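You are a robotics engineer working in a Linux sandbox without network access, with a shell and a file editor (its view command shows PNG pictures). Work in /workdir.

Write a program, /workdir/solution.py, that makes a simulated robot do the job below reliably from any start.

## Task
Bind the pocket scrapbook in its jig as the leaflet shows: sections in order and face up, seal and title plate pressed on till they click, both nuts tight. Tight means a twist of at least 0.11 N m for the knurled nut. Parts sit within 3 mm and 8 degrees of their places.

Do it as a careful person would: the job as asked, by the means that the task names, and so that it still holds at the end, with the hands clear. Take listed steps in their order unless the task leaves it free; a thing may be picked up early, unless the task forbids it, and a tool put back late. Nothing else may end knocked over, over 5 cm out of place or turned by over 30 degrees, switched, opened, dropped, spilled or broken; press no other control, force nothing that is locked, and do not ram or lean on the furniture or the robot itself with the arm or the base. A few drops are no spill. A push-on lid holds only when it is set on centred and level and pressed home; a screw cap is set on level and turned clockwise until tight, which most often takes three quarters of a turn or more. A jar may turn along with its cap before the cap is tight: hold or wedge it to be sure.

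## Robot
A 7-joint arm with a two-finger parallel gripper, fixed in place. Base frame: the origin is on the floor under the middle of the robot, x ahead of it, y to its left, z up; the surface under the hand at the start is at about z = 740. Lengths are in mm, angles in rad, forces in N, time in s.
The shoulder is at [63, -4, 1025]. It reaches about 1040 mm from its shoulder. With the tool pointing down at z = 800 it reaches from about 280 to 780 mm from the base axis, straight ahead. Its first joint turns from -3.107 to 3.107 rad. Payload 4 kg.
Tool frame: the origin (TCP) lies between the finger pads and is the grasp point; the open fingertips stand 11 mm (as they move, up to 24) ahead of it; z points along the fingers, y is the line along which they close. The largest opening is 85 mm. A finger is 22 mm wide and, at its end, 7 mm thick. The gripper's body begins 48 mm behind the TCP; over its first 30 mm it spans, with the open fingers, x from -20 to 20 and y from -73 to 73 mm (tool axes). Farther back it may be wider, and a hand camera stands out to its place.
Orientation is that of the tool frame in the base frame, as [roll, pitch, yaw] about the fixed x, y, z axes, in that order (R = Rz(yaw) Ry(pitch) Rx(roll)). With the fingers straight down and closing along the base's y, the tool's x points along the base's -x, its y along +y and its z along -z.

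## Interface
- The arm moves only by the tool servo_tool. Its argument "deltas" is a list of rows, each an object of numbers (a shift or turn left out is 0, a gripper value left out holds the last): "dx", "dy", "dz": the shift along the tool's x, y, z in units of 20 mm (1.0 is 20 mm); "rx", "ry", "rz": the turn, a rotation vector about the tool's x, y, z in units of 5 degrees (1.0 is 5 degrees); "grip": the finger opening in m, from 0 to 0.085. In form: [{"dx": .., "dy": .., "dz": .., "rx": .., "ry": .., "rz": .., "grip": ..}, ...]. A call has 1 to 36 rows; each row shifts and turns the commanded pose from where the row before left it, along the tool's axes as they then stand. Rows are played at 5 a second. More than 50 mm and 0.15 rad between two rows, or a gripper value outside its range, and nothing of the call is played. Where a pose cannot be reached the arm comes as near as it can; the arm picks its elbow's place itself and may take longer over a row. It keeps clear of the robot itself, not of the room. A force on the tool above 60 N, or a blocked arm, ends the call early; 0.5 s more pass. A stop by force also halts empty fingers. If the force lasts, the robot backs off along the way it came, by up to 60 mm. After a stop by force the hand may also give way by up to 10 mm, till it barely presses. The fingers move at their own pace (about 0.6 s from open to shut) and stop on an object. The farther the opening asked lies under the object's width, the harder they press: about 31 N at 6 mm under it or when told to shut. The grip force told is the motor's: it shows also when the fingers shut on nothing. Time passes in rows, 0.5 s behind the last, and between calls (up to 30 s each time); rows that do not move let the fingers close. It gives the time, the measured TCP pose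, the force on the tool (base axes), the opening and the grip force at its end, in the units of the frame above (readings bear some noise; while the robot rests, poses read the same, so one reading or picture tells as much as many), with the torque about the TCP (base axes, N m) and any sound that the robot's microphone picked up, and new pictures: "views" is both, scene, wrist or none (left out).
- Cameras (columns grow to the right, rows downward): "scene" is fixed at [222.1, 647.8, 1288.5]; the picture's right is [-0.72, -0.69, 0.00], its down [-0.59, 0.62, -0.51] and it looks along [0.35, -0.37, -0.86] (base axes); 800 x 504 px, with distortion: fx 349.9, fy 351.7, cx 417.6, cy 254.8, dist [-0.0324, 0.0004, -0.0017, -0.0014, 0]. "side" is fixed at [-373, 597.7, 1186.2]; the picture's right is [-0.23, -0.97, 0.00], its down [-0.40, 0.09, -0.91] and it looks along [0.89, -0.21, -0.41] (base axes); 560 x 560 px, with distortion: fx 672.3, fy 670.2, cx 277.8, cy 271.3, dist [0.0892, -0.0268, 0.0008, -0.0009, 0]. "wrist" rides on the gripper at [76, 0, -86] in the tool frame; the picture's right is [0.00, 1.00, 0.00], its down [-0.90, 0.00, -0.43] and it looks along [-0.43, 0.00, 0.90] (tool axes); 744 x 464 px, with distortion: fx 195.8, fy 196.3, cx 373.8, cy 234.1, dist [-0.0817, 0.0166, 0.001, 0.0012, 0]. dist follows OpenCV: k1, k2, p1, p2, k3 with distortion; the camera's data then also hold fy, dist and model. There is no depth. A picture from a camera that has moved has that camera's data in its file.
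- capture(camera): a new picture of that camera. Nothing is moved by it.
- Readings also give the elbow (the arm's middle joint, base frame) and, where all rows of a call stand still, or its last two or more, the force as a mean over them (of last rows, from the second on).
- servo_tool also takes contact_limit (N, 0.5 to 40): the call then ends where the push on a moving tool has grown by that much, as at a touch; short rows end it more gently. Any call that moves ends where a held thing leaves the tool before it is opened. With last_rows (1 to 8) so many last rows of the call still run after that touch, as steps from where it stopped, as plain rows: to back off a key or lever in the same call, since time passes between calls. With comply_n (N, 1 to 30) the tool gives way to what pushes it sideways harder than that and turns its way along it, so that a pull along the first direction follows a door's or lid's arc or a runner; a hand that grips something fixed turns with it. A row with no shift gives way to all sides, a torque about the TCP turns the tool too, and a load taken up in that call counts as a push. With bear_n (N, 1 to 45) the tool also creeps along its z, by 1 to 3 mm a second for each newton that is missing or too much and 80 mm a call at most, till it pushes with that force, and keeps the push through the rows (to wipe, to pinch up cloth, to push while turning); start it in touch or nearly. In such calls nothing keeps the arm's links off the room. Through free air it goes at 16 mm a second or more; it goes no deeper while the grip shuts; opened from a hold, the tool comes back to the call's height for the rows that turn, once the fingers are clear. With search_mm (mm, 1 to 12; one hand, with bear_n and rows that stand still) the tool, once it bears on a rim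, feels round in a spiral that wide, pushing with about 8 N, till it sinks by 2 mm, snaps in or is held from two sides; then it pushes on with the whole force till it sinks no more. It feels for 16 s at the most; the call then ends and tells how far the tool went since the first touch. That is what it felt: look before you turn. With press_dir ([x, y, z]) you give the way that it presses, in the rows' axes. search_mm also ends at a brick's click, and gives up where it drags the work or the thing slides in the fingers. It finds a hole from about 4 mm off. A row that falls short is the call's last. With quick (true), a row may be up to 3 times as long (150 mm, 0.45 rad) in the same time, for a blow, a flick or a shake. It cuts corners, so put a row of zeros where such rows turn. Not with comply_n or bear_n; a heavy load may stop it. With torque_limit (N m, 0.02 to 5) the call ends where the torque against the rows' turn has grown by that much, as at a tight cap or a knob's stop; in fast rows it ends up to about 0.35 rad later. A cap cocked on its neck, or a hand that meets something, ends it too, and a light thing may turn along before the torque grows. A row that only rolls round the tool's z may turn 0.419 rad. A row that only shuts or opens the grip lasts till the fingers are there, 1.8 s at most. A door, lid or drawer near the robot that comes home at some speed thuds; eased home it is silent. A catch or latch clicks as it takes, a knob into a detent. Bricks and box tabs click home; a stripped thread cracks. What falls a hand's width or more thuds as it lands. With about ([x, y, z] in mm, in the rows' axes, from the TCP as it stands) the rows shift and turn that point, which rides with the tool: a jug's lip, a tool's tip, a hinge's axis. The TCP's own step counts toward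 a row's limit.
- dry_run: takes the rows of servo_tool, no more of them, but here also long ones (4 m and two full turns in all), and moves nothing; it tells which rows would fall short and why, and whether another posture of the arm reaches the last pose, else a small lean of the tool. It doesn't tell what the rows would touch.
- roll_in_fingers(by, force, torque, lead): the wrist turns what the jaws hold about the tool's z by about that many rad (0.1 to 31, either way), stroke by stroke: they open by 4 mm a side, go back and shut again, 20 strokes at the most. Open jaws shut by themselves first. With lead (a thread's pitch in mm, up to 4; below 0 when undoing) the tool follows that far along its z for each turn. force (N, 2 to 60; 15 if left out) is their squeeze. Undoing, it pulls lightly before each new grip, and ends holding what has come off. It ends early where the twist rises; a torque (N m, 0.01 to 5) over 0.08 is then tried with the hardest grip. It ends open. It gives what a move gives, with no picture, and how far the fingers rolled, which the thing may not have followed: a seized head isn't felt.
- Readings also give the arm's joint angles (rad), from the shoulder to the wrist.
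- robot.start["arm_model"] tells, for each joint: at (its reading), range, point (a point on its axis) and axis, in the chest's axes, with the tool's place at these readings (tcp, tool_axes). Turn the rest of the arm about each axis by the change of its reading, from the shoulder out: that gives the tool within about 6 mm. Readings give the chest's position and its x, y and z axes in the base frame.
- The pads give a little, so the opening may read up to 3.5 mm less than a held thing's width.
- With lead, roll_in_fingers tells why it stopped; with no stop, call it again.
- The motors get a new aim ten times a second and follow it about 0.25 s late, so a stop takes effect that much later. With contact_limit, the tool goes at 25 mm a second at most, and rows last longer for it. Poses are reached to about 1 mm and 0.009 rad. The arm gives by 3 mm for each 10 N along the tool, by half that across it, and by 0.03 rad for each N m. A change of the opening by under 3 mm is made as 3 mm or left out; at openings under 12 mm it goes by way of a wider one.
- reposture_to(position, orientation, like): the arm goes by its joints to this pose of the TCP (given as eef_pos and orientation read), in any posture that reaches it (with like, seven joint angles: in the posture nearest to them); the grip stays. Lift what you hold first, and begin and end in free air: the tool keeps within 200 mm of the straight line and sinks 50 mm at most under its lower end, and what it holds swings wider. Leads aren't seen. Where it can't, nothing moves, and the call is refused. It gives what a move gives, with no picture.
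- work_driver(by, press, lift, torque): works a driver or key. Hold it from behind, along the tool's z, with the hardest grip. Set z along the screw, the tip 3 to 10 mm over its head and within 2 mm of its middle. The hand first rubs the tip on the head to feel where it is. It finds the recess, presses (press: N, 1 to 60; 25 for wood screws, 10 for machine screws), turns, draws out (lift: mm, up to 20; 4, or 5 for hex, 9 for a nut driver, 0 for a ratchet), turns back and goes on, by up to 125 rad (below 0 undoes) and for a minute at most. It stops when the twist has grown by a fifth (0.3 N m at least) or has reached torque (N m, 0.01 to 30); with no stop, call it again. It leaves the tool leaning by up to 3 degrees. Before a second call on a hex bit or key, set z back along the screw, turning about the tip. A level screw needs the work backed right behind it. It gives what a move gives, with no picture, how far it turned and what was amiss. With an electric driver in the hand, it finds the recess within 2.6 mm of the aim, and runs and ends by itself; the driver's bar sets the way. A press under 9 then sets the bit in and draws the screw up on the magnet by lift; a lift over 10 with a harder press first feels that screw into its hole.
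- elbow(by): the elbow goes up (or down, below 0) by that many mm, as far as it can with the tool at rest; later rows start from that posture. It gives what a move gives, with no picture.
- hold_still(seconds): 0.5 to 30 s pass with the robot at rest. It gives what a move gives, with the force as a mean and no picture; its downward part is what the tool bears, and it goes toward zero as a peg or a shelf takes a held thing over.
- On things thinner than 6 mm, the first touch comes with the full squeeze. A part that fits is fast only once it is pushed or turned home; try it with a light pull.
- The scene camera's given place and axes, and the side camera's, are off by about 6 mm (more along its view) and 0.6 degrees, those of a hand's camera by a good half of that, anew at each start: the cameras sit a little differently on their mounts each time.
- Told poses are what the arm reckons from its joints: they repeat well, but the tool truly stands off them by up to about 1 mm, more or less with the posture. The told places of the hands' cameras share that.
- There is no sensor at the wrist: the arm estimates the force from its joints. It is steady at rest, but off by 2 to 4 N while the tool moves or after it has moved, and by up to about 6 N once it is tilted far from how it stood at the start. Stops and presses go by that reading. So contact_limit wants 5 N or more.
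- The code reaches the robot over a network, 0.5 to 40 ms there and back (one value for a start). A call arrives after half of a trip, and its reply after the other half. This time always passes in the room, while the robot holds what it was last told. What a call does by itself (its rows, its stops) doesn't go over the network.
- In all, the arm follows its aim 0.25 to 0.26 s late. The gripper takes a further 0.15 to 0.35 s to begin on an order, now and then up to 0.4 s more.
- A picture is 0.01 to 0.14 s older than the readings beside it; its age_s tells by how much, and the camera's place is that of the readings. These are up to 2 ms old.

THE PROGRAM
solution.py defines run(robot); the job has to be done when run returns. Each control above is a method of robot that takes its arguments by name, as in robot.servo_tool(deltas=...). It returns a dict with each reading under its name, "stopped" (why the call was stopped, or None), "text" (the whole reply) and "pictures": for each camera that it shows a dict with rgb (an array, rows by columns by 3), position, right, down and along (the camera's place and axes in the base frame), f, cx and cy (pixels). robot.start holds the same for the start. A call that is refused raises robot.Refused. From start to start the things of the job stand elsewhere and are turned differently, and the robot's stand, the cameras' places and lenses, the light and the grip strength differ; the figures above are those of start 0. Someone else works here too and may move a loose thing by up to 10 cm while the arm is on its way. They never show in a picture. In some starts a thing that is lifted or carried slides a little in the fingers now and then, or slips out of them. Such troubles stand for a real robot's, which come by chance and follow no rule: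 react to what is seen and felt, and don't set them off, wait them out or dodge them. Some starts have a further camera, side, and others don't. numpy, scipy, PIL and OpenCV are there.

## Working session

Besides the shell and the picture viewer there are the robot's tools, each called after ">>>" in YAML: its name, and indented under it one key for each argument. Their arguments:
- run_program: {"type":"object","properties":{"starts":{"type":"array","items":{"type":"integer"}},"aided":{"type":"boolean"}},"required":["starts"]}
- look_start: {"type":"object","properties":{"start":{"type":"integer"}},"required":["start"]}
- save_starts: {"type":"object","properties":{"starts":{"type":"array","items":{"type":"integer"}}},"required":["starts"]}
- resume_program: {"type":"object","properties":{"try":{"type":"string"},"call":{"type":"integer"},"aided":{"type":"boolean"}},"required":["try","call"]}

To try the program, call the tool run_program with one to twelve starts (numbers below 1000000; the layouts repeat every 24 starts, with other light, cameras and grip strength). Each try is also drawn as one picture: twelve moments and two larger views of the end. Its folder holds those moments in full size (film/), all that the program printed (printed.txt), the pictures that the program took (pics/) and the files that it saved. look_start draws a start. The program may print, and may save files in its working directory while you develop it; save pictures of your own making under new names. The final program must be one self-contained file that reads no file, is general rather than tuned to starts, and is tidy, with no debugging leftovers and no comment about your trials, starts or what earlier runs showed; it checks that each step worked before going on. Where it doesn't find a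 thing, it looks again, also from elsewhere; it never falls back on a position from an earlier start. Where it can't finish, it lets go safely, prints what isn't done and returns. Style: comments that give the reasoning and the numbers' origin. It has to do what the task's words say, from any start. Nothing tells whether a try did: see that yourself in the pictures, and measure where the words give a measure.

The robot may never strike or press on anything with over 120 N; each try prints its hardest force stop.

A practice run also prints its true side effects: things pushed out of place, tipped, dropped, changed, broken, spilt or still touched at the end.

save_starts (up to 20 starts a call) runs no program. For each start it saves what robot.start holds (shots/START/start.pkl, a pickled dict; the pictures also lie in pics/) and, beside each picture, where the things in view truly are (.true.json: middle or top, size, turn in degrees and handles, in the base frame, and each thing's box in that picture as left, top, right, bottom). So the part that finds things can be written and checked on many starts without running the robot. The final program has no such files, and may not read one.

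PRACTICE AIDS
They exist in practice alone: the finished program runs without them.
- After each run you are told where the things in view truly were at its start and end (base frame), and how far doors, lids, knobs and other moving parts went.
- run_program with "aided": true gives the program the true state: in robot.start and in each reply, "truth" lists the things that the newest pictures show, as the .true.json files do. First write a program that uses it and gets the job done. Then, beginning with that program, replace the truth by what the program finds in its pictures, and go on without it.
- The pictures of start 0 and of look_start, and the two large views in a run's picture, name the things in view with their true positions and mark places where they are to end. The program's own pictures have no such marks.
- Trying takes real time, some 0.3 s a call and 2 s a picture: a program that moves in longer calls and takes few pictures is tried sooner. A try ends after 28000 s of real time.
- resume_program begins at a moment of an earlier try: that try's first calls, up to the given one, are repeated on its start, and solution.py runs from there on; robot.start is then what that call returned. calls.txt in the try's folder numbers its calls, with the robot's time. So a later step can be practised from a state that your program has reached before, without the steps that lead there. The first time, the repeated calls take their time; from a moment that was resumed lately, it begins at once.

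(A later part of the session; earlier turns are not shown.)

```bash
cd /workdir; sed -n 252,360p runs/053_start230/log.txt | cut -c1-220
```

```text
[599 c476 v156] == screw_on_nut cpu 55
[599 c476 v156]   bookfit 2 [-0.4   0.26] 0.0 sup 0.67 shown 0.9
[602 c478 v157]   note nut [('(178.3,117.2,750.5 y135.1 t0.0)', 0.83), ('(-133.7,86.5,750.5 y135.1 t0.0)', 0.7)]
[606 c481 v158]   note nut [('(178.4,116.8,750.5 y135.1 t0.0)', 0.87)]
[607 c483 v159]   locate q 0.78 (178.8,117.5,753.5 y135.1 t0.0) from (178.4,116.8,750.5 y135.1 t0.0)
[608 c484 v159]  grasp nut (178.8,117.5,753.5 y135.1 t0.0) side 285 lean [ 0. 10.] roll -7 cover 9.5 open 30 at [ 0. -2.] doubt 2.6
[612 c486 v159]   feel reach_down True above goal 7.2 side [-0.13  0.86] F [-0.6, 0.1, 1.3]
[613 c487 v159]   reach_down True (178.8,117.5,750.7 y135.1 t0.0) over goal 0.0
[614 c488 v159]   grip 6 16.0 [-0.2, 0.0, -0.5]
[614 c489 v160]   hold [-0.08  0.3  -0.02] [ 0.24 -0.14  0.15] seen [0.49 1.1  0.08] sup 0.7 0.62 op 16.0
[619 c492 v160]   elbow 0.37
[624 c495 v160]   feel put_down True above goal 5.0 side [0.09 0.47] F [-2.0, -1.5, 3.5]
[626 c497 v160]  SET ASIDE at (212.8,24.3,753.5 y42.1 t0.0)
[633 c502 v161]   note nut [('(211.8,24.8,753.4 y135.1 t0.0)', 0.87)]
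[634 c504 v162]   note nut [('(211.7,24.8,753.4 y135.1 t0.0)', 0.87)]
[636 c506 v163]   locate q 0.71 (211.7,24.8,753.5 y135.1 t0.0) from (211.7,24.8,753.4 y135.1 t0.0)
[637 c507 v163]  grasp nut (211.7,24.8,753.5 y135.1 t0.0) side 285 lean [0. 0.] roll -1 cover 9.0 open 30 at [0. 0.] doubt 2.6
[641 c509 v163]   feel reach_down True above goal 10.0 side [-0.35  0.6 ] F [-0.4, 0.9, 1.5]
[642 c510 v163]   reach_down True (211.7,24.8,754.6 y135.1 t0.0) over goal 0.1
[643 c511 v163]   grip 6 16.0 [-2.8, -0.4, 0.3]
[643 c512 v164]   hold [ 0.16 -0.59 -0.01] [-0.25  0.03 -0.11] seen [1.21 0.14 0.01] sup 0.79 0.57 op 16.0
[646 c515 v165]   bookfit 1 [-0.6  -0.57] 0.3 sup 0.64 shown 0.44
[653 c517 v166]   hold [ 0.16 -0.59 -0.01] [-0.25  0.03 -0.11] seen [1.21 0.14 0.01] sup 0.78 0.8 op 16.0
[653 c517 v166]   bookfit 1 [-0.07 -0.97] -0.3 sup 0.82 shown 0.45
[658 c521 v166]   offer (0, 0, 0) (-19.8,35.6,854.4 y75.6 t0.4) goal (-19.6,35.3,836.8 y75.8 t0.2)
[660 c523 v166]   feel set_nut True above goal 9.9 side [ 0.27 -0.23] F [-2.0, -0.6, 4.3]
[664 c526 v166]   feel set_nut True above goal 9.9 side [ 0.01 -0.24] F [1.4, -0.9, 2.7]
[665 c527 v166]   bear 8 (-19.4,35.8,846.5 y76.0 t0.1) [0.3, 0.7, 8.2] False
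[673 c534 v166]   feel set_nut True above goal 10.0 side [0.25 0.07] F [-1.4, -0.5, 2.0]
[675 c535 v166]   bear 8 (-19.4,37.1,846.6 y75.6 t0.0) [-2.4, 0.7, 7.2] False
[679 c539 v166]   feel set_nut True above goal 9.9 side [-0.12  0.04] F [-1.6, -1.4, 0.7]
[680 c540 v166]   bear 8 (-19.8,34.3,846.5 y76.0 t0.5) [-3.0, 0.5, 7.6] False
[685 c544 v166]   feel set_nut True above goal 5.3 side [-0.77  0.02] F [-1.4, 1.1, 2.7]
[686 c545 v166]   bear 8 (-17.9,34.5,841.9 y76.0 t0.2) [-3.8, 3.5, 7.4] False
[729 c550 v166]   roll (-18.7,34.1,839.9 y-75.1 t0.5) [0.12, 0.22, -0.05] op 23.9 sw 0.55 j7 -2.37 ['fingers rolled: 10.001', 'strokes: 4']
[732 c552 v166]   elbow 0.55
[778 c557 v166]   roll (-18.3,34.5,840.2 y-74.6 t0.8) [0.4, -0.04, 0.08] op 24.8 sw 0.47 j7 -2.403 ['fingers rolled: 10.001', 'strokes: 4']
[780 c559 v166]   elbow 0.47
[831 c568 v166]   roll (-18.8,33.9,840.8 y-74.9 t0.5) [0.15, -0.17, 0.14] op 25.2 sw 0.51 j7 -2.386 ['fingers rolled: 10.001', 'strokes: 4']
[833 c570 v166]   elbow 0.51
[887 c576 v166] STOP the twist at the wrist rose to the torque asked for (-17.6,34.1,841.0 y73.9 t0.6) [-2.3, -0.5, 0.4] 23.9
[887 c576 v166]   roll (-17.6,34.1,841.0 y73.9 t0.6) [0.11, -0.42, 0.12] op 23.9 sw -0.04 j7 -0.115 ['fingers rolled: 7.994', 'strokes: 5', 'stopped: the twist at the wrist rose to the torque asked for']
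[892 c580 v166]   feel touch True above goal 5.4 side [0.11 0.01] F [-1.4, 1.7, 3.2]
[892 c580 v166]  TOUCH 1.4
[894 c581 v166] == screw_on_nut cpu 58
[897 c585 v168]   bookfit 2 [-0.23 -0.41] -0.2 sup 0.65 shown 0.94
[899 c587 v169]   note nut [('(-133.6,86.9,750.5 y135.1 t0.0)', 0.82)]
[901 c589 v170]   locate q 0.77 (-133.6,86.9,750.5 y135.1 t0.0) from (-133.6,86.9,750.5 y135.1 t0.0)
[904 c591 v170]  grasp nut (-133.6,87.0,756.5 y135.1 t0.0) side 315 lean [0. 0.] roll -1 cover 4.5 open 30 at [0. 0.] doubt 3.6
[909 c594 v170]   reach_down True (-133.6,87.0,756.5 y135.1 t0.0) over goal -0.1
[910 c595 v170]   grip 6 6.1 [-1.2, -0.3, 3.2]
[911 c596 v170]   grip 30 30.0 [-1.2, -0.4, 3.2]
[917 c600 v171]   note nut [('(-134.6,86.6,756.5 y135.1 t0.0)', 0.82)]
[919 c602 v172]   locate q 0.8 (-134.4,86.6,750.5 y135.1 t0.0) from (-134.6,86.6,756.5 y135.1 t0.0)
[920 c603 v172]  grasp nut (-134.8,86.6,756.5 y135.1 t0.0) side 30 lean [0. 0.] roll 73 cover 4.5 open 30 at [0. 0.] doubt 3.6
[925 c606 v172]   reach_down True (-134.8,86.6,756.5 y135.1 t0.0) over goal -0.2
[926 c607 v172]   grip 6 6.1 [-0.9, -1.3, 0.1]
[927 c608 v172]   grip 30 30.0 [-0.9, -1.3, 0.0]
[935 c612 v173]   note nut [('(-134.0,86.7,756.5 y135.1 t0.0)', 0.82)]
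[936 c614 v174]   locate q 0.83 (-134.3,86.5,750.5 y135.1 t0.0) from (-134.0,86.7,756.5 y135.1 t0.0)
[938 c615 v174]  grasp nut (-133.9,86.7,756.5 y135.1 t0.0) side 255 lean [0. 0.] roll -61 cover 4.6 open 30 at [0. 0.] doubt 3.6
[942 c618 v174]   reach_down True (-133.9,86.7,756.5 y135.1 t0.0) over goal 0.3
[944 c619 v174]   grip 6 5.7 [-2.4, 0.3, 1.7]
[945 c620 v174]   grip 30 29.6 [-2.4, 0.3, 1.7]
[950 c624 v175]   note nut [('(-133.9,86.9,756.5 y135.1 t0.0)', 0.85)]
[952 c626 v176]   locate q 0.79 (-133.9,86.8,750.5 y135.1 t0.0) from (-133.9,86.9,756.5 y135.1 t0.0)
[952 c626 v176]  DRAG nut (-133.9,87.0,756.5 y135.1 t0.0)
[952 c626 v176] Traceback (most recent call last):
  File "solution.py", line 2658, in run
    try: _run(robot)
         ~~~~^^^^^^^
  File "solution.py", line 2524, in run
    while steps and not (trouble := job.attempt(*steps[0][1:])):
                                    ~~~~~~~~~~~^^^^^^^^^^^^^^^
  File "solution.py", line 2551, in new
    r=old(*a,**k)
  File "solution.py", line 2494, in attempt
    step(*arguments)
    ~~~~^^^^^^^^^^^^
  File "solution.py", line 2449, in screw_on_nut
    self.set_nut()
    ~~~~~~~~~~~~^^
  File "solution.py", line 2405, in set_nut
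    seated = self.offer(NUT, free + 8)
  File "solution.py", line 2551, in new
    r=old(*a,**k)
  File "solution.py", line 2235, in offer
    self.fetch(part)
    ~~~~~~~~~~^^^^^^
  File "solution.py", line 2053, in fetch
    self.take(part)
    ~~~~~~~~~^^^^^^
  File "solution.py", line 1964, in take
    track, grasp = self.close_in(part)
                   ~~~~~~~~~~~~~^^^^^^
  File "solution.py", line 2551, in new
    r=old(*a,**k)
  File "solution.py", line 1907, in close_in
    self.drag(part, track)
    ~~~~~~~~~^^^^^^^^^^^^^
  File "solution.py", line 2551, in new
    r=old(*a,**k)
  File "solution.py", line 2146, in drag
    for end in () if on_book else self.drag_ends(part, pose, relief):
               ^^^^^^^^^^^^^^^^^^^^^^^^^^^^^^^^^^^^^^^^^^^^^^^^^^^^^
  File "solution.py", line 2111, in drag_ends
    for end in list(relief.slide(part, pose, way, inset))[4::5]:
               ~~~~^^^^^^^^^^^^^^^^^^^^^^^^^^^^^^^^^^^^^^
  File "solution.py", line 1577, in slide
```

```bash
cd /workdir; cat src/60_job.py
```

```text
# ---------------------------------------------------------------- the job

OVER_POSTS = JIG_TOP + POST_HEIGHT + 14  # the height at which the empty fingers cross the table
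CARRY_HEIGHT = JIG_TOP + 5  # only the book stands higher
SAG = 15.0  # mm kept under a load that crosses the book; it may slide 7 mm down the pads, and tip as much again
# Places for the TCP in the jig's frame. From 150 mm up the camera shows 300 mm to either side, and from 110 mm
# before the TCP to 185 mm behind it.
RACK_LOOKOUTS = [(-215, -120, 150), (-215, 10, 150), (215, 10, 150), (215, -120, 150)]
LOOKOUTS = [(0, -130, 150), (0, 50, 150), (-270, 50, 160), (-290, -130, 160), (250, -130, 150), (250, 50, 150),
            (0, -60, 230), (-300, -40, 230)]
# From lower down the hand shades what the light burns out.
LOW_LOOKOUTS = [(x, y, 105) for y, way in ((-190, 1), (-70, -1), (50, 1)) for x in range(-340, 341, 136)[::way]]
FIRST_LOOK = {BACK: (-215, -120, 0), PLATE: (0, -130, 0), SEAL: (0, -130, 0)}  # where the kit lays them out
# Sideways shifts (mm) for further tries at a seat, a little under the 1.3 mm that the posts' cones take up.
# Along the jaws comes first, since they centre a part across.
NUDGES = [(0, 0, 0), (0, 0, 0), (0, -1.1, 0), (0, 1.1, 0), (-1.1, 0, 0), (1.1, 0, 0)]
# The same for a nut, in the tool's axes.
NUT_NUDGES = [0 * UP] + [mm * heading(math.radians(degrees)) for mm, turns in (
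    (1.3, (0, 180, 90, 270)), (2.2, (0, 180, 45, 225, 135, 315, 90, 270))) for degrees in turns]
TIGHT = 0.11  # N m
NUT_TORQUE = 1.55 * TIGHT
NUT_PITCH = 1.0  # mm a turn
GATE = 165.0  # mm from its seat, a carried part is clear of the book even if that was moved by 100 mm


class Job:
    def __init__(self, robot):
        self.arm = Arm(robot)
        self.book = self.stock = None
        self.grasp = self.track = None  # the grasp in use, and what was known of the held part
        self.held = self.seen = None  # that part's pose in the tool frame, and its pose as the camera shows it
        self.spin = 0.0  # of its seat
        self.searched = []  # the places from which the part in work has been looked for
        self.dragged = []  # the pose that a part had before each drag, and the way that it was drawn
        self.book_views = []  # of the book as it is now
        self.wary = True  # whether pictures past the held part are believed when they don't show the book

    # ------------------------------------------------------------ getting about

    def travel(self, goal, **options):
        """With empty fingers: up, across above the posts, and down."""
        tips = box_corners((-FINGER_HALF, FINGER_HALF), (-45, 45), (fingertip(0),))
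        corners = [pose.shifted(max(OVER_POSTS - pose(tips)[:, 2].min(), 0) * UP) for pose in (self.arm.aim, goal)]
        if options and corners[0].p[2] > self.arm.aim.p[2] + 10:  # the fingers move only once they are clear
            self.arm.move(corners[0])
        self.arm.move(*corners, goal, **options)

    def lowest(self, tool):
        """The least height of the TCP at which the hand and its load pass this place."""
        points = tool(np.vstack([hand_points(round(self.arm.opening)), self.held(self.grasp.part.underside())]))
        floor = np.maximum(self.book.height_at(points, 4) + SAG, CARRY_HEIGHT)
        return tool.p[2] + (floor - points[:, 2]).max()

    def carry(self, goal):
        """Takes the held part straight to the goal, low over the table and in steps over the book."""
        start = self.arm.aim
        floor = min(start.p[2], goal.p[2])
        corners = [start.at_height(max(self.lowest(start), floor))] * 2
        poses = [corners[-1]] + between(corners[-1], goal, 4.0)
        for before, after in zip(poses, poses[1:]):
            old, new = corners[-1].p[2], max(self.lowest(after), floor)
            if abs(new - old) > 2:  # the arm cuts a step's upper corner unless it rests there
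                corners += [(before if new > old else after).at_height(z) for z in (old, max(old, new), new)]
        self.arm.move(*corners, goal.at_height(corners[-1].p[2]), goal)

    def look_from(self, place):
        layout = self.stock.layout if self.stock else self.book.pose
        self.travel(Pose(layout(place), downward(layout.yaw + math.pi / 2)), grip=0)
        return self.arm.look()

    def lookout(self, point, offset=(0, 0, 0)):
        """The place that has the camera 190 mm over the point, so that the fingers hide nothing."""
        x, y, z = self.stock.layout.local(point) + offset
        return x, min(y - 70, 90), max(z, 0) + 100

    def look_closely(self, point, offset=(0, 0, 0)):
        return self.look_from(self.lookout(point, offset))

    # ------------------------------------------------------------ finding the jig

    def jig_guesses(self, views):
        """Likely poses of the jig, best first. Its y points away from the robot, as the leaflet shows it."""
        fits = []
        for view in views:
            plan = Plan(view, at_height(view.camera.p, JIG_TOP + BRACKET_HEIGHT), 650, 2.0)
            flat = JIG_BRACKETS + JIG_PLATE
            fits += [(plan.score(flat, pose), pose) for pose in plan.matches(flat, half_turn(4), 0.3, 40, 3)]
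        poses = [Pose.level(at_height(pose.p, JIG_TOP), pose.yaw) for _, pose in sorted(fits, key=lambda f: -f[0])]
        return [pose.spun(math.pi * (pose.local(SHOULDER)[1] > 0)) for pose in poses
                if 300 < level_gap(pose.p, SHOULDER) < REACH]

    def find_jig(self):
        arm = self.arm
        pictures = arm.robot.start["pictures"]
        views = [View(pictures["scene"]), arm.look()]
        arm.straighten()  # it may start with the elbow swung out, or a joint near its end
        home = arm.aim
        for roll in (None, 0.0, 1.6, -1.6):
            if roll is not None:
                self.travel(Pose(home.p, downward(bearing(home.p - SHOULDER) + roll)))
                views = [arm.look()]
            for guess in self.jig_guesses(views)[:2]:
                self.book = Book(guess)
                high = self.look_from((0, -60, 200))
                for pose in self.jig_guesses([high])[:1]:
                    if self.calibrate(pose, high):
                        self.stock = Stock(self.book, table_colour(high, self.book.pose))
                        self.stock.note_bare(high)
                        return
        raise Setback("the jig is not in sight")

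    def calibrate(self, guess, high):
        """Pictures of the jig from several sides and heights give both its pose and the camera's true mount."""
        fit = Fit([high], jig_shape, guess, (10, 10, 15, 0.002, 0.002, 0.1), (8, 5, 3, 2, 1.5))
        if fit.support < 0.5:
            return False
        away, views = bearing(guess.p - SHOULDER), [high]
        for degrees, height in ((90, 105), (30, 105), (-30, 105), (-90, 105), (-90, 40), (30, 40)):
            self.travel(Pose(guess.p + height * UP, downward(away + math.radians(degrees))), grip=70 * (height < 50))
            views.append(self.arm.look())
        fit = Fit(views, jig_shape, guess, (10, 10, 0.1, 0.002, 0.002, 0.1), (12, 8, 5, 3, 2, 1.5), np.zeros(6))
        if fit.support < 0.5:
            return False
        self.arm.mount = fit.mount
        self.book.stand_at(fit.pose)
        return True

    # ------------------------------------------------------------ finding parts

    def rests(self, part):
        """The heights that a part may lie on."""
        rests = [TABLE, RAILS] if part is not BACK else [TABLE + 1, RAILS, RAILS + 10]  # it may lie aslant
        if part.perches and self.stock.last_seen and level_gap(self.stock.last_seen.p, self.book.pose.p) < 130:
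            rests += list(np.arange(JIG_TOP + self.book.top, JIG_TOP - 5, -12))
            rests += [JIG_TOP + (self.book.top + POST_HEIGHT) / 2] * (not part.small)  # propped on the posts
        return rests

    def survey_boards(self):
        """Sees every board from close by, and again from other sides while it isn't clear which is which."""
        stock = self.stock
        for place in RACK_LOOKOUTS:
            view = self.look_from(place)
            stock.note(view, BOARDS[0], view.camera.p, 260, [RAILS])
            stock.note_bare(view)
        tracks = stock.named(BOARDS[0]).values()
        for offset in ((0, 0, 0), (-30, 25, 0), (30, 25, 0), (0, 55, 0)):  # the hand's shadow moves along
            for track in sorted(tracks, key=lambda track: -stock.layout.local(track.pose.p)[0]):
                view = self.look_closely(track.pose.p, offset)
                track.strikes += track not in stock.note(view, BOARDS[0], track.pose.p, 130, [RAILS])
            tracks = stock.unclear()
        view = self.look_from(LOOKOUTS[0])
        stock.note(view, PLATE, stock.layout(FIRST_LOOK[PLATE]), 100, [RAILS])
        stock.note_racks()
        for track in stock.named(PLATE).values():
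            stock.note_tray(track.pose)

    def find(self, part):
        """The part's form and track. If it has none, looks round where it was last, then all over the table."""
        stock, last = self.stock, self.stock.last_seen
        start = last.p if last else stock.layout(FIRST_LOOK.get(part, (0, 50, 0)))
        places = [self.lookout(start, offset) for offset in ((0, 0, 0), (-60, -25, 0), (60, 25, 0)) if last]
        places += sorted(LOOKOUTS, key=lambda place: level_gap(stock.layout(place), start) + 3 * place[2]) + LOW_LOOKOUTS
        for place in places:
            if place not in self.searched and not stock.likeliest(part):
                self.searched.append(place)
                view = self.look_from(place)
                for form in (part, *part.upset) if part in stock.disturbed else (part,):
                    stock.note(view, form, view.camera.p, 1.8 * min(place[2], 160), self.rests(form))
        if not stock.likeliest(part):
            self.searched, stock.last_seen = [], last or Pose(start, stock.layout.R)
            stock.start_over(part)
            raise Missing(f"the {part.name} is not in sight")
        return stock.likeliest(part)

    # ------------------------------------------------------------ taking and setting down

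    def plan(self, part, track):
        """A grasp for the part; None if there is none, or if three have failed where it lies."""
        relief = Relief(self.stock, track.pose.p)
        return choose_grasp(part, track.pose, self.stock, relief, track.failed) if len(track.failed) < 3 else None

    def glimpse(self, part, track, grasp):
        """A picture from the start of the grasp's way in, if that bears the track out. Otherwise it counts against it."""
        stock, planned, view = self.stock, track.pose, None
        try:
            if grasp:
                self.travel(grasp.way_in(planned)[0], grip=grasp.opening)
            picture = self.arm.look() if grasp else self.look_closely(planned.p)
            if track in stock.note(picture, part, planned.p, 130, [planned.p[2] - part.thick]):
                view = picture
        finally:  # also where the hand didn't get there
            if view is None:
                track.strikes += 2
                track.failed += [(grasp.over(planned), grasp.opening)] if grasp else []
                stock.last_seen = stock.last_seen or planned
        return view

    def close_in(self, wanted):
        """Comes to 30 mm over the part with a grasp for it. It is looked at anew, for it may have been moved."""
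        arm, stock = self.arm, self.stock
        for _ in range(12):
            part, track = self.find(wanted)
            planned, grasp = track.pose, self.plan(part, track)
            views = [self.glimpse(part, track, grasp)]
            if views[0] is None:
                continue
            if stock.likeliest(wanted) != (part, track) or not alike(track.pose, planned, 6, 0.12):
                continue
            if grasp:
                arm.move(grasp.over(track.pose, 30))
            views.append(arm.look() if grasp else self.look_closely(planned.p, (45, 20, -15)))
            fit = part.locate(views, track.pose)
            track.pose, quality = fit.pose, max(fit.quality, fit.edges_alone)
            if part.small:  # its height is told poorly, but it can't lie under the floor of a rack or of the tray
                floor = min(Relief(stock, fit.pose.p).at(fit.pose.p), TRAY)
                track.pose = fit.pose = fit.pose.along_sight(views[0].camera.p, max(fit.pose.p[2], floor + part.thick))
            if part in BOARDS:
                track.learn(*looks(views[1], fit.pose, stock.table))
            final = self.plan(part, track)
            # A false grip on the book, or a false drag, would do harm, so these take a surer fit.
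            if quality < (part.least if final and self.book.height_at(fit.pose.p) < JIG_TOP + 6 else part.least + 0.18):
                track.strikes += 1
            elif stock.likeliest(wanted) != (part, track):
                continue
            elif not final:
                self.drag(part, track)
            else:
                if not alike(final.over(fit.pose, 30), arm.aim, 25, 0.3):
                    self.travel(final.way_in(fit.pose)[0], grip=final.opening)
                arm.move(final.over(fit.pose, 30), grip=final.opening)
                return track, final
        raise Setback(f"found no way to take the {wanted.name}")

    def reach_down(self, track, grasp):
        """Lowers the open fingers round the part. False if they land on something too high for a grip."""
        arm, part = self.arm, grasp.part
        arm.settle(grasp.over(track.pose, grasp.stroke + 8), within=0.8)
        growth = fingertip(grasp.width) - fingertip(grasp.opening)  # the fingers reach farther as they shut
        # Pictures tell heights only to 3 mm, so fingertips that may end just over something feel for it.
        beyond = 11 if part.small else (growth + 8) * (grasp.cover < 6 or bool(self.stock.last_seen))
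        if part in (PLATE, SEAL) and part not in self.stock.disturbed:
            beyond = 0  # its stand is narrower than itself
        touched = arm.feel(grasp.over(track.pose, -beyond), step=3 if beyond else 5)
        height = track.pose.local(arm.pose.p)[2] - grasp.tool.p[2] + growth  # at which shut fingers would touch
        if part.small:
            if touched and height + grasp.room > 4.5:
                return False
            track.pose = track.pose.shifted(touched * (height + grasp.room) * UP)
            arm.move(grasp.over(track.pose))
        elif touched or beyond:
            if touched and height > grasp.cover:
                return False
            arm.move(grasp.over(track.pose, touched * max(height + 0.5, min(grasp.room - 4, 0))))
        return True

    def grip_on(self, track, grasp):
        """Shuts the fingers on the part that they stand over. False if they don't get round it."""
        arm = self.arm
        track.failed.append((grasp.over(track.pose), grasp.opening))
        if self.reach_down(track, grasp):
            arm.grip(grasp.width - 10)
< truncated lines 264-537 >
..."Whether a picture past the held part shows the book where it was. If not, the hand goes to look for it."""
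        fit = self.book.fit([self.past_load(view)], self.book.pose)
        if not self.wary or fit.shown < 0.15 or self.book.bears_out(fit):
            return True
        self.arm.rise(12, step=6)
        self.wary = self.refind_book()
        return False

    # ------------------------------------------------------------ building the book

    def offer(self, part, height, nudge=(0, 0, 0)):
        """Holds the part this high over its seat, lined up with it; returns the tool's pose at the seat."""
        arm, book = self.arm, self.book

        def seated():
            return self.tool_for(book.seat(part).shifted(book.pose.R @ nudge).spun(self.spin))

        if not self.grasp:
            self.measure_book(part)
            self.fetch(part)
            self.wary, way = True, at_height(seated().p - arm.aim.p, 0)
            if np.linalg.norm(way) > GATE:
                gate = seated().shifted(-GATE * unit(way))
                self.carry(gate.at_height(self.lowest(gate)))
            self.book_is_there(arm.look())
        for _ in range(3):
            self.fetch(part)
            tool = seated().shifted(height * UP)
            self.carry(tool.at_height(max(tool.p[2] + 3, min(self.lowest(tool), tool.p[2] + 8))))
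            view = arm.look()
            self.check_hold(view)
            if self.book_is_there(view):
                arm.settle(seated().shifted(height * UP))
                return seated()
        raise Setback("the book doesn't stay in its place")

    def short_of(self, seated):
        return self.arm.pose.p[2] - seated.p[2]

    def lay_back_cover(self):
        arm, book = self.arm, self.book
        for nudge in NUDGES:
            seated = self.offer(BACK, BRACKET_HEIGHT + 3, 0.7 * np.array(nudge))
            if arm.feel(seated.shifted(-6 * UP), step=2) and self.short_of(seated) < 2.8:
                break
            arm.rise(12)
        else:
            raise Setback("the back cover doesn't go between the brackets")
        self.let_go()
        fit = BACK.fit(self.view_book(BACK), book.seat(BACK), ASKEW)
        # On a bracket's top one side would lie 5 mm high, a tilt of 0.045 at the least.
        if fit.quality < BACK.least or not alike(fit.pose, book.seat(BACK), 2.5, 0.025):
            self.stock.put(BACK, self.track, fit.pose)
            raise Setback("the back cover doesn't lie between the brackets")
        book.layers.append(BACK)
        book.stand_at(fit.pose)

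    def slide_on(self, part):
        arm, free = self.arm, POST_HEIGHT - self.book.top
        for nudge in NUDGES:
            seated = self.offer(part, free + 3, nudge)
            # A board that misses one post only turns between the fingers, and too lightly to be felt.
            if arm.feel(seated.shifted((free - 6) * UP), step=2) or self.check_hold(view := arm.look()):
                arm.rise(12, step=6)
                self.check_hold(arm.look())
            elif self.book_is_there(view):
                break
        else:
            raise Setback(f"the {part.name} doesn't go onto the posts")
        # The fingertips reach under the part, so it slides the last few mm by itself.
        tips = seated(hand_points(round(arm.opening)))[:, 2].min()
        arm.feel(seated.shifted(max(JIG_TOP + self.book.top + 1 - tips, 0) * UP), step=5)
        self.let_go()

    def lies_home(self, part):
        """Whether a board lies flat in the book. One that has stuck on the posts is pushed down."""
        book = self.book
        for _ in range(3):
            views, seat = self.view_book(part), book.seat(part)
            fit = part.on_book(views, seat)
            if fit.support < 0.4 or not book.on_posts(part, fit.pose):
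                return False
            if alike(fit.pose, seat, 2.2, 0.05):
                return True
            # The pictures show it stuck, or leave it open whether this is the board beneath.
            height = self.push_down(book.pose((POSTS[0, 0] + 3, 0, book.top + part.thick)), [10])
            if height < 2:
                return height > -0.7 * part.thick
        return False

    def fell_home(self, part):
        """Whether a board that left the fingers over the posts has gone down on them, and not beside them."""
        book, stock, last = self.book, self.stock, self.stock.last_seen
        if self.grasp or not last or not book.on_posts(part, last):
            return False
        for track in stock.note(self.look_closely(last.p), part, last.p, 130, self.rests(part)):
            if book.on_posts(part, track.pose):
                stock.forget(part, track)
            elif track.quality > 0.68 and stock.likeliest(part) == (part, track):
                return False
        return self.lies_home(part)

    def thread(self, part):
        """Gets a board or the strip onto the posts and down."""
        if not self.fell_home(part):
            self.slide_on(part)
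            self.stock.last_seen = self.book.seat(part)
            if not self.lies_home(part):
                self.refind_book()
                raise Setback(f"the {part.name} doesn't lie flat in the book")
        self.book.layers.append(part)

    def touch(self, point):
        """Comes down on a point of the book with shut fingers; returns how much higher they meet it."""
        arm, self.book_views = self.arm, []
        tool = Pose(point + fingertip(0) * UP, downward(bearing(arm.aim.R[:, 0])))
        self.travel(tool.at_height(OVER_POSTS + fingertip(0)), grip=0)
        arm.feel(tool.shifted(-4 * UP), step=3)
        return self.short_of(tool)

    def push_down(self, point, forces):
        """Presses on a point of the book, harder and harder until a click is heard. Returns what touch does."""
        height = self.touch(point)
        for force in forces:
            if not self.arm.clicked:
                self.arm.bear(force)
        self.arm.rise(15)
        return height

    def look_at_seal(self):
        """The pose of the seal in its frame. With the fingers hanging beside the book, the camera gets near it."""
        seat, R = self.book.seat(SEAL), downward(self.book.pose.yaw + math.pi / 2)
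        self.travel(Pose(seat.p + 60 * UP - R @ CAMERA_ON_HAND, R), grip=50)
        view = self.arm.look()
        if SEAL.likeness(view, seat) < 0.5:
            raise Setback("the seal doesn't lie face up in its frame")
        return SEAL.close_up(view, seat)

    def align_seal(self, grasp):
        """Takes the seal again where it lies askew, and turns it by strokes that keep the fingers off the posts."""
        arm, seat = self.arm, self.book.seat(SEAL)
        for _ in range(4):
            pose = self.look_at_seal()
            error = wrap(pose.yaw - seat.yaw)
            if abs(error) < math.radians(4.5) and level_gap(pose.p, seat.p) < 2.2:
                return
            strokes = math.ceil(abs(error) / math.radians(55)) or 1
            for point in [pose.p] + [seat.p] * (strokes - 1):
                # Higher than before, so that the jaws close on the seal and not on the frame.
                start, end = (grasp.over(Pose.level(p, seat.yaw + way * error / strokes / 2), 3)
                              for p, way in ((point, 1), (seat.p, -1)))
                self.travel(start.shifted(12 * UP), grip=grasp.opening)
                arm.feel(start)
                arm.grip(SEAL.width - 10)
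                arm.rise(4)
                arm.settle(end.shifted(4 * UP))
                arm.feel(end, step=2)
                arm.grip(grasp.opening)
        raise Setback("the seal doesn't stay upright in its frame")

    def press_on(self, part):
        """The fingers can't follow an emblem into its frame, so they set it there and then press on its top."""
        arm, book = self.arm, self.book
        for _ in range(3):
            seated = self.offer(part, 6)
            arm.clicked = False
            if arm.feel(seated.shifted(-12 * UP), step=2):
                break
            arm.rise(26)
        else:
            raise Setback(f"the {part.name} doesn't meet the front cover")
        grasp = self.grasp
        self.let_go()
        self.stock.last_seen = book.seat(part)
        if part is SEAL:
            self.align_seal(grasp)
        self.push_down(book.seat(part).p, (12, 24, 33))  # a push fit takes 30 N at the most
        if not arm.clicked:
            raise Setback(f"the {part.name} doesn't click")
        arm.clicked = False
        book.emblems.append(part)

    def set_nut(self):
        """Sets a nut on the next post, where it drops 5 mm over the cone before its thread takes.

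        Once it has dropped it must not be lifted, for it would take the light book along. So the post's tip is first
        felt with the nut's face: that height tells a drop, however the nut sits in the fingers.
        """
        arm, free = self.arm, POST_HEIGHT - self.book.top
        seated = self.offer(NUT, free + 8)
        aside = seated.shifted(seated.R @ (0, 5.3, 0))
        arm.move(aside.shifted((free + 8) * UP))
        if not arm.feel(aside, step=2) or self.short_of(seated) < free - 3.5:
            raise Setback("the nut meets no post")
        tip = seated.at_height(arm.pose.p[2])
        for nudge in NUT_NUDGES:
            tool = tip.shifted(tip.R @ nudge)
            arm.move(arm.aim.at_height(tip.p[2] + 3))
            arm.settle(tool.shifted(3 * UP))
            if arm.feel(tool.shifted(-free * UP), step=2):
                arm.bear(8)
            if self.short_of(tip) < -8:  # both ends look alike, but wrong way up it slides right down the post
                arm.move(arm.aim.at_height(tip.p[2] + 5), step=3)
                self.set_right()
                raise Setback("the nut's thread doesn't take")
            if self.short_of(tip) < -2.5:
                self.stock.last_seen = arm.pose @ self.held
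                self.let_go()
                return
        raise Setback("the nut doesn't go onto its post")

    def round_post(self, point):
        """The tool's pose for turning a nut. The fingers sweep over the seal, which stands 4 mm over the strip."""
        height = JIG_TOP + self.book.top + 7 + fingertip(NUT.width)
        # A stroke turns the hand clockwise by 2.4 rad. Near the last joint's end the hand would wander and tip the book.
        return Pose(at_height(point, height), downward(bearing(point - SHOULDER) + 1.0))

    def nut_is_on(self):
        """Whether the nut that was last seen over the next post is on it. The jaws tell by its width."""
        arm, last, post = self.arm, self.stock.last_seen, self.book.seat(NUT).p
        if self.grasp or not last or level_gap(last.p, post) > 4:
            return False
        self.push_down(post, [8])
        self.travel(self.round_post(post).shifted(25 * UP), grip=30)
        arm.feel(self.round_post(post), step=5)
        arm.grip(NUT.width - 4)
        found = arm.opening > NUT.width - 2.5
        arm.grip(26)
        return found

    def screw_on_nut(self):
        arm, book, stock = self.arm, self.book, self.stock
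        if not self.nut_is_on():
            self.set_nut()
        post, felt = book.seat(NUT).p, stock.last_seen.p
        for _ in range(7):  # it takes six turns
            tool = self.round_post((post + felt) / 2)
            arm.move(arm.aim.at_height(tool.p[2] + 15), step=8)
            arm.raise_elbow()
            arm.move(tool.shifted(15 * UP))
            arm.settle(tool)
            arm.roll(by=10, lead=NUT_PITCH, torque=NUT_TORQUE)
            felt, stopped = arm.pose.p, arm.stopped
            arm.grip(26)  # a stiff nut can leave the jaws shut
            if stopped:
                break
        slipped_at = re.search(r"at about ([\d.]+) N m", stopped)
        twist = NUT_TORQUE if "torque asked" in stopped else float(slipped_at[1]) if slipped_at else 0.0
        if twist < 1.2 * TIGHT or self.touch(post) > 2.5:
            raise Setback("the nut isn't tight")
        arm.rise(15)
        book.nuts.append(POSTS[len(book.nuts)])
        stock.disturbed.discard(NUT)

    # ------------------------------------------------------------ setbacks

    def recover(self):
        """After a setback: notes where a lost part went, lifts the hand clear, and sets down what it holds."""
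        arm, strained, self.book_views = self.arm, self.arm.strained or self.arm.flipped(), []
        if self.grasp and (not self.holding() or "left the tool" in arm.stopped):
            self.stock.last_seen, self.grasp = arm.pose @ self.held, None
        if not self.grasp and arm.reply["grip_force"] > 3:  # jaws that have shut on a post would lift the book
            arm.grip(arm.opening + 10)
        with contextlib.suppress(Setback):
            clear = self.lowest(arm.aim) if self.grasp else OVER_POSTS + fingertip(0)
            arm.feel(arm.aim.at_height(max(clear, arm.aim.p[2])), step=5)
            if strained:
                arm.move(arm.aim.at_height(SHOULDER[2] - 40))
        if strained or arm.strained:
            arm.straighten()
        if self.grasp:
            self.set_aside()

    def attempt(self, step, *arguments):
        """Tries a step until it works. Returns None then, and otherwise what stood in its way."""
        patience = 12
        while patience > 0:
            try:
                step(*arguments)
                self.stock.last_seen = None
                return None
            except (Setback, self.arm.robot.Refused) as setback:
                reason = str(setback)
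                patience -= 4 if isinstance(setback, Missing) else 1
            for _ in range(3):
                with contextlib.suppress(Setback, self.arm.robot.Refused):
                    self.recover()
                    break
        return reason

    def withdraw(self):
        """Lets go of what the hand may still hold, once that rests on something, and lifts the hand clear."""
        with contextlib.suppress(Setback):
            if self.grasp:
                self.arm.feel(self.arm.aim.at_height(TABLE), step=5)
                self.let_go()
        with contextlib.suppress(Setback):
            self.arm.move(self.arm.aim.at_height(max(self.arm.aim.p[2], OVER_POSTS + 100)))


def run(robot):
    job = Job(robot)
    steps = [("finding the jig", job.find_jig), ("back cover", job.lay_back_cover),
             ("telling the sections apart", job.survey_boards),
             *((board.name, job.thread, board) for board in BOARDS),
             ("title plate", job.press_on, PLATE), ("seal", job.press_on, SEAL), ("brass strip", job.thread, STRIP),
             ("first nut", job.screw_on_nut), ("second nut", job.screw_on_nut)]
    trouble = None
    while steps and not (trouble := job.attempt(*steps[0][1:])):
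        steps.pop(0)
    job.withdraw()
    print(f"Stopped, as {trouble}. Not done: {', '.join(step[0] for step in steps)}." if steps else "The scrapbook is bound.")
```

```bash
cd /workdir; sed -n 258,540p src/60_job.py
```

```text
    def grip_on(self, track, grasp):
        """Shuts the fingers on the part that they stand over. False if they don't get round it."""
        arm = self.arm
        track.failed.append((grasp.over(track.pose), grasp.opening))
        if self.reach_down(track, grasp):
            arm.grip(grasp.width - 10)
            if max(grasp.width - 3.5, 1) < arm.opening < grasp.part.width + 2:
                return True
            arm.grip(grasp.opening)
        arm.move(grasp.over(track.pose, 40), step=15)
        return False

    def lift(self, track, grasp):
        arm, stock, part = self.arm, self.stock, grasp.part
        self.searched = []
        self.grasp, self.track, self.held = grasp, track, arm.pose.inverse() @ track.pose
        self.held.p[1] = grasp.tool.inverse().p[1]  # the jaws centre it
        self.seen = self.held
        stock.forget(part, track)
        if part is PLATE and part not in stock.disturbed:
            stock.note_tray(track.pose)
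        stock.disturbed.add(part)
        self.check_hold(arm.look(), first=True)
        arm.move(arm.aim.at_height(max(self.lowest(arm.aim), arm.aim.p[2] + 8)), step=10)

    def take(self, part):
        for _ in range(8):
            track, grasp = self.close_in(part)
            if self.grip_on(track, grasp):
                return self.lift(track, grasp)
        track.strikes += 1
        raise Setback(f"the fingers don't get round the {part.name}")

    def holding(self):
        return self.grasp is not None and self.arm.opening > self.grasp.width - 6

    def check_hold(self, view, first=False):
        """Sees how the part sits in the fingers. True if it has slid along them or turned between them."""
        arm, part = self.arm, self.grasp.part
        if not self.holding():
            raise Setback(f"the {part.name} has left the fingers")
        before, pads = arm.pose @ self.seen, self.seen.local((0, 0, fingertip(part.width) - 8))
        fit = steady = part.fit([view], before, JUST_GRIPPED if first else UNMOVED, NEARBY[not first:])
        for gain in (0.15, 0.05):  # the second search goes on from where the first ended
            moved = part.in_jaws(view, before if fit is steady else fit.pose, self.grasp.side, pads)
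            if moved.support < fit.support + gain:
                break
            fit = moved
        if fit.support < 0.4:
            if part.small or part.lean:  # the fingers shade or hide it, and it can't be far off while they hold it
                return False
            raise Setback(f"the {part.name} sits askew in the fingers")
        seen = arm.pose.inverse() @ fit.pose
        # The camera sees a held part from the side. A small one was better seen from above, before the grip.
        if fit is not steady or (not part.small and (first or not alike(fit.pose, before, 1.0, 0.02))):
            self.held, self.seen = seen @ self.seen.inverse() @ self.held, seen
        elif first:
            self.seen = seen
        return not alike(fit.pose, before, 1.5, 0.03)

    def tool_for(self, pose):
        return pose @ self.held.inverse()

    def let_go(self):
        opening, self.grasp = self.grasp.opening, None
        self.arm.grip(opening)

    def spare_places(self):
        """Level poses for the held part with nothing near them: on the racks first, and the nearest first."""
        part, stock = self.grasp.part, self.stock
        rest = RAILS if part.half[1] > 40 else RACK_FLOOR  # a shorter part fits between a row's rails
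        racks = [rack.at_height(rest + part.thick) @ Pose(slot) for rack in stock.racks for slot in RACK_SLOTS]
        table = [Pose.level(at_height(point, TABLE + part.thick), stock.layout.yaw) for point in stock.bare]
        taken = [track.pose.p for _, track in stock.lying()]
        for poses in (racks, table):
            for pose in sorted(poses, key=lambda pose: level_gap(pose.p, self.arm.pose.p)):
                if (all(level_gap(pose.p, point) > 75 for point in taken)
                        and not self.book.height_at(pose(part.underside()), 20).any()):
                    yield pose

    def put_down(self, pose):
        arm, tool = self.arm, self.tool_for(pose)
        self.carry(tool.at_height(max(self.lowest(tool), tool.p[2] + 5)))
        arm.feel(tool.shifted(-4 * UP), step=4)
        self.let_go()
        arm.rise(30)

    def set_aside(self):
        """Sets the held part down, best where an upright hand can take it to the book."""
        part, stock = self.grasp.part, self.stock
        spins = (0.0, math.pi) if len(part.spins) <= 2 else part.spins[::3]
        poses = (pose.spun(spin) for pose in self.spare_places() for spin in spins)
        poses = list(itertools.islice((pose for pose in poses if in_reach(self.tool_for(pose))
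                                       and in_reach(self.tool_for(pose).shifted(30 * UP))), 150))
        # It may come to lie a little farther off than meant.
        farther = [pose.shifted(8 * unit(at_height(pose.p - SHOULDER, 0))) for pose in poses]
        handy = (pose for pose, far in zip(poses, farther) if choose_grasp(part, far, stock, Relief(stock, far.p), most=25))
        pose = next(handy, poses[0] if poses else self.track.pose)
        self.put_down(pose)
        stock.put(part, self.track, pose)

    def fits_book(self):
        """Finds the turn of the held part's seat that the wrist can reach. False if the grip doesn't allow any."""
        part, seat = self.grasp.part, self.book.seat(self.grasp.part)
        spun = self.grasp.spin_for(seat)
        if spun is None:
            return False
        self.spin, tool = spun.yaw - seat.yaw, self.tool_for(spun)
        tips = spun.local(tool((0, 0, fingertip(part.width))))[2] + part.thick
        leans = np.degrees(np.abs(stance(tool)[1][:2]))
        return all(leans < (part.most_roll + 3, part.most_pitch + 4)) and (tips > -2 or not part.small)

    def fetch(self, part):
        """Gets the part into an upright hand, if need be by setting it down and taking it again."""
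        for _ in range(4):
            if not self.grasp:
                self.take(part)
            if self.grasp.part is not part:
                self.set_right()
            elif self.fits_book():
                return
            else:
                self.set_aside()
        raise Setback(f"found no grip on the {part.name} that fits into the book")

    def roomy_place(self, lean, *other_holds):
        """A pose for the held part at a spare place, turned by lean, that leaves the hand room with each hold."""
        part, opening = self.grasp.part, self.grasp.opening
        points = hand_points(opening)
        body = points[points[:, 2] < -40]
        for place in self.spare_places():
            relief, away = Relief(self.stock, place.p), bearing(place.p - SHOULDER)
            for degrees, sense in itertools.product(either_way(30, 60, 90, 120), (-1, 1)):
                R = turn((away + math.radians(degrees)) * UP) @ turn(sense * np.r_[lean, 0]) @ turn(-self.grasp.side * UP)
                pose = Pose(place.p, R).shifted(relief.depth(Pose(place.p, R)(part.corners())) * UP)
                tools = [pose @ hold for hold in (self.held.inverse(), *other_holds)]
                # The fingers may touch down. The body keeps 5 mm over all, and over the rim that the table may have.
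                lift = max(0.0, *(max(relief.depth(tool(points)), relief.depth(tool(body)) + 5,
                                      RAILS + 5 - tool(body)[:, 2].min()) for tool in tools))
                tools = [tool.shifted(lift * UP) for tool in tools]
                # A leaning part may fall the last bit, as it has to fall over anyway.
                if (lift < (17 if any(lean) else 1) and crowding(tools, opening, place.p, self.stock, 0) < 20
                        and all(in_reach(tool.shifted(rise * UP)) for tool in tools for rise in (0, 40))):
                    return pose.shifted(lift * UP)
        raise Setback(f"found no place to turn the {part.name}")

    def set_right(self):
        """Sets a part that has fallen the wrong way up down at such a lean that it falls the right way."""
        form, track = self.grasp.part, self.track
        if max(form.lean) > 1.3:  # over the table the hand leans by 1.3 rad at most, and by 0.7 toward its camera
            grasp, pose = Grasp(form, self.grasp.side, -40, 0, 0, form.slack), next(self.spare_places(), track.pose)
            grasp.keep_clear(pose, Relief(self.stock, pose.p))
            pose = self.roomy_place((0, 0), grasp.tool)
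            self.put_down(pose)
            self.stock.put(form, track, pose)
            self.arm.move(grasp.over(pose, 30))
            if not self.grip_on(track, grasp):
                return
            self.lift(track, grasp)
        pose = self.roomy_place(form.lean)
        self.put_down(pose)
        self.stock.last_seen = pose
        self.arm.rise(120)
        self.arm.straighten()

    def drag_ends(self, part, pose, relief):
        """The poses to which the part can slide without pushing anything, first those where it can be taken."""
        stock, ends, others = self.stock, [], []
        here = stock.layout.local(pose.p)[1]
        # As a last resort it may brush along an edge, which guides it.
        for eighth, (inset, cost) in itertools.product(range(8), ((2.5, 0), (max(0.3 * min(part.half), 5), 200))):
            way = heading(pose.yaw + eighth * math.pi / 4)
            if any(alike(pose, start, part.spacing / 2, 0.2) and way @ unit(tried) > 0.9 for start, tried in self.dragged):
                continue
            for end in list(relief.slide(part, pose, way, inset))[4::5]:
                if min(here - 15, -110) < stock.layout.local(end.p)[1] < max(here + 15, 130):  # well on the table
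                    ends.append((cost + level_gap(end.p, pose.p) + 30 * (eighth % 4 > 0) + 400 * end.tilt, end))
        for _, end in sorted(ends, key=lambda pair: pair[0]):
            if choose_grasp(part, end, stock, relief, most=90):
                yield end
            else:
                others.append(end)
        yield from sorted(others, key=lambda end: 400 * end.tilt + level_gap(end.p, SHOULDER) / 4)

    def wipe_for(self, part, pose, end, opening, relief):
        """The tool's pose with the fingertips on the part, from where they can draw it to end; None if there is none."""
        way = at_height(end.p - pose.p, 0)
        # Pressed near its high edge, a leaning part would take along what it leans on.
        spots = [-unit(pose.R[2] * (1, 1, 0))] * (pose.tilt > 0.04) + [np.zeros(3), unit(way) @ pose.R]
        spots += [heading(angle) for angle in 2 * half_turn(45)] * part.small
        yaws = [bearing(pose.p - SHOULDER), *(pose.yaw + 2 * half_turn(45))]  # in a gap, the fingers line up with it
        for yaw, spot, degrees in itertools.product(yaws, spots, range(0, 51, 10)):
            spot, R = 0.6 * spot * (*part.half, 0), downward(yaw) @ turn((0, math.radians(degrees), 0))
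            start = Pose(pose(spot) - R @ (-FINGER_HALF * (degrees > 0), 0, fingertip(opening)), R)
            shifts = [50 * UP, end(spot) - pose(spot), *np.linspace(0, way, round(np.linalg.norm(way) / 12) + 1)]
            tools = [start.shifted(shift) for shift in shifts]
            if all(map(in_reach, tools)) and crowding(tools[:3], opening, pose(spot), self.stock, 5) < 20:
                hand = np.vstack([tool(hand_points(opening)) for tool in tools])
                # A touch from the side is enough to tip the book, so the hand keeps 5 mm off it.
                if (relief.depth(hand) < (1.5 if part.small else 10)
                        and np.all(self.book.height_at(hand, 5) <= np.maximum(hand[:, 2], JIG_TOP + BRACKET_HEIGHT))):
                    return start
        return None

    def drag(self, part, track):
        """Draws a part that no grasp gets at to where one does, by fingertips pressed on its face."""
        arm, stock, pose = self.arm, self.stock, track.pose
        opening, relief = 20 if min(part.half) > 20 else 0, Relief(stock, pose.p)
        on_book = part.small and self.book.height_at(pose.p)  # the light book would slide along
        for end in () if on_book else self.drag_ends(part, pose, relief):
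            if start := self.wipe_for(part, pose, end, opening, relief):
                way = at_height(end.p - pose.p, 0)
                self.dragged.append((pose, way))
                self.travel(start.shifted(50 * UP), grip=opening)
                # Fingers that stop much higher than the part was seen have met something else.
                if arm.feel(start.shifted(-12 * UP), step=4) and self.short_of(start) < (4 if part.small else 10):
                    arm.wipe(way, 9.0)
                arm.rise(30)
                stock.forget(part, track)
                stock.last_seen, self.searched = end, []
                return
        track.strikes += 1
        track.failed.clear()

    # ------------------------------------------------------------ keeping track of the book

    def placing_poses(self, part):
        """Poses over the book with the hand turned as it is when it sets this part."""
        book = self.book.pose
        return [Pose(at_height(book.p, OVER_POSTS + 20), book.R @ downward(side)) for side in part.sides]

    def view_book(self, part):
        """Looks at the book from two sides. With the hand turned as it is for the part, the arm's errors cancel."""
        arm, poses = self.arm, self.placing_poses(part)
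        if any(alike(arm.aim.at_height(pose.p[2]), pose, 45, 0.6) for pose in poses) and arm.opening > 20:
            arm.move(arm.aim.at_height(poses[0].p[2]), step=20)
        else:
            self.travel(min(poses, key=lambda pose: abs(stance(pose)[0])), grip=70)
        first = arm.look()
        aside = min((arm.aim.R[:, 1], -arm.aim.R[:, 1]), key=lambda way: way @ self.book.pose.R @ (1, 1, 0))
        arm.move(arm.aim.shifted(45 * aside - 30 * arm.aim.R[:, 0]))
        self.book_views = [first, arm.look()]
        return self.book_views

    def measure_book(self, part):
        book = self.book
        for _ in range(2):
            if not any(alike(view.tool, pose, 45, 0.6) for view in self.book_views for pose in self.placing_poses(part)):
                self.view_book(part)
            fit = book.fit(self.book_views, book.pose)
            if book.bears_out(fit):
                book.stand_at(fit.pose)
                return
            self.refind_book()

    def past_load(self, view):
        if self.grasp:
            view.blank((self.arm.pose @ self.held)(self.grasp.part.corners()))
        return view

    def refind_book(self):
        """Looks for the book from high up and from two sides. True if someone has moved it."""
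        arm, book = self.arm, self.book
        before, R = book.pose, arm.aim.R if self.grasp else downward(book.pose.yaw + math.pi / 2)
        self.book_views = []
        for height in (OVER_POSTS + 55, OVER_POSTS + 55, OVER_POSTS + 130):
            arm.move(arm.aim.at_height(height))
            expected, views = book.pose, []
            for side in (-50, 50):
                arm.move(Pose(at_height(expected.p + R @ (-85, side, 0), height), R))
                views.append(self.past_load(arm.look()))
            fit = book.search(views)
            if fit.support > 0.5:
                book.stand_at(fit.pose)
                if level_gap(fit.pose.p, expected.p) < 15:
                    return not alike(book.pose, before, 3, 0.04)
        raise Setback("the book is not in sight")

    def book_is_there(self, view):
        """Whether a picture past the held part shows the book where it was. If not, the hand goes to look for it."""
        fit = self.book.fit([self.past_load(view)], self.book.pose)
        if not self.wary or fit.shown < 0.15 or self.book.bears_out(fit):
            return True
```

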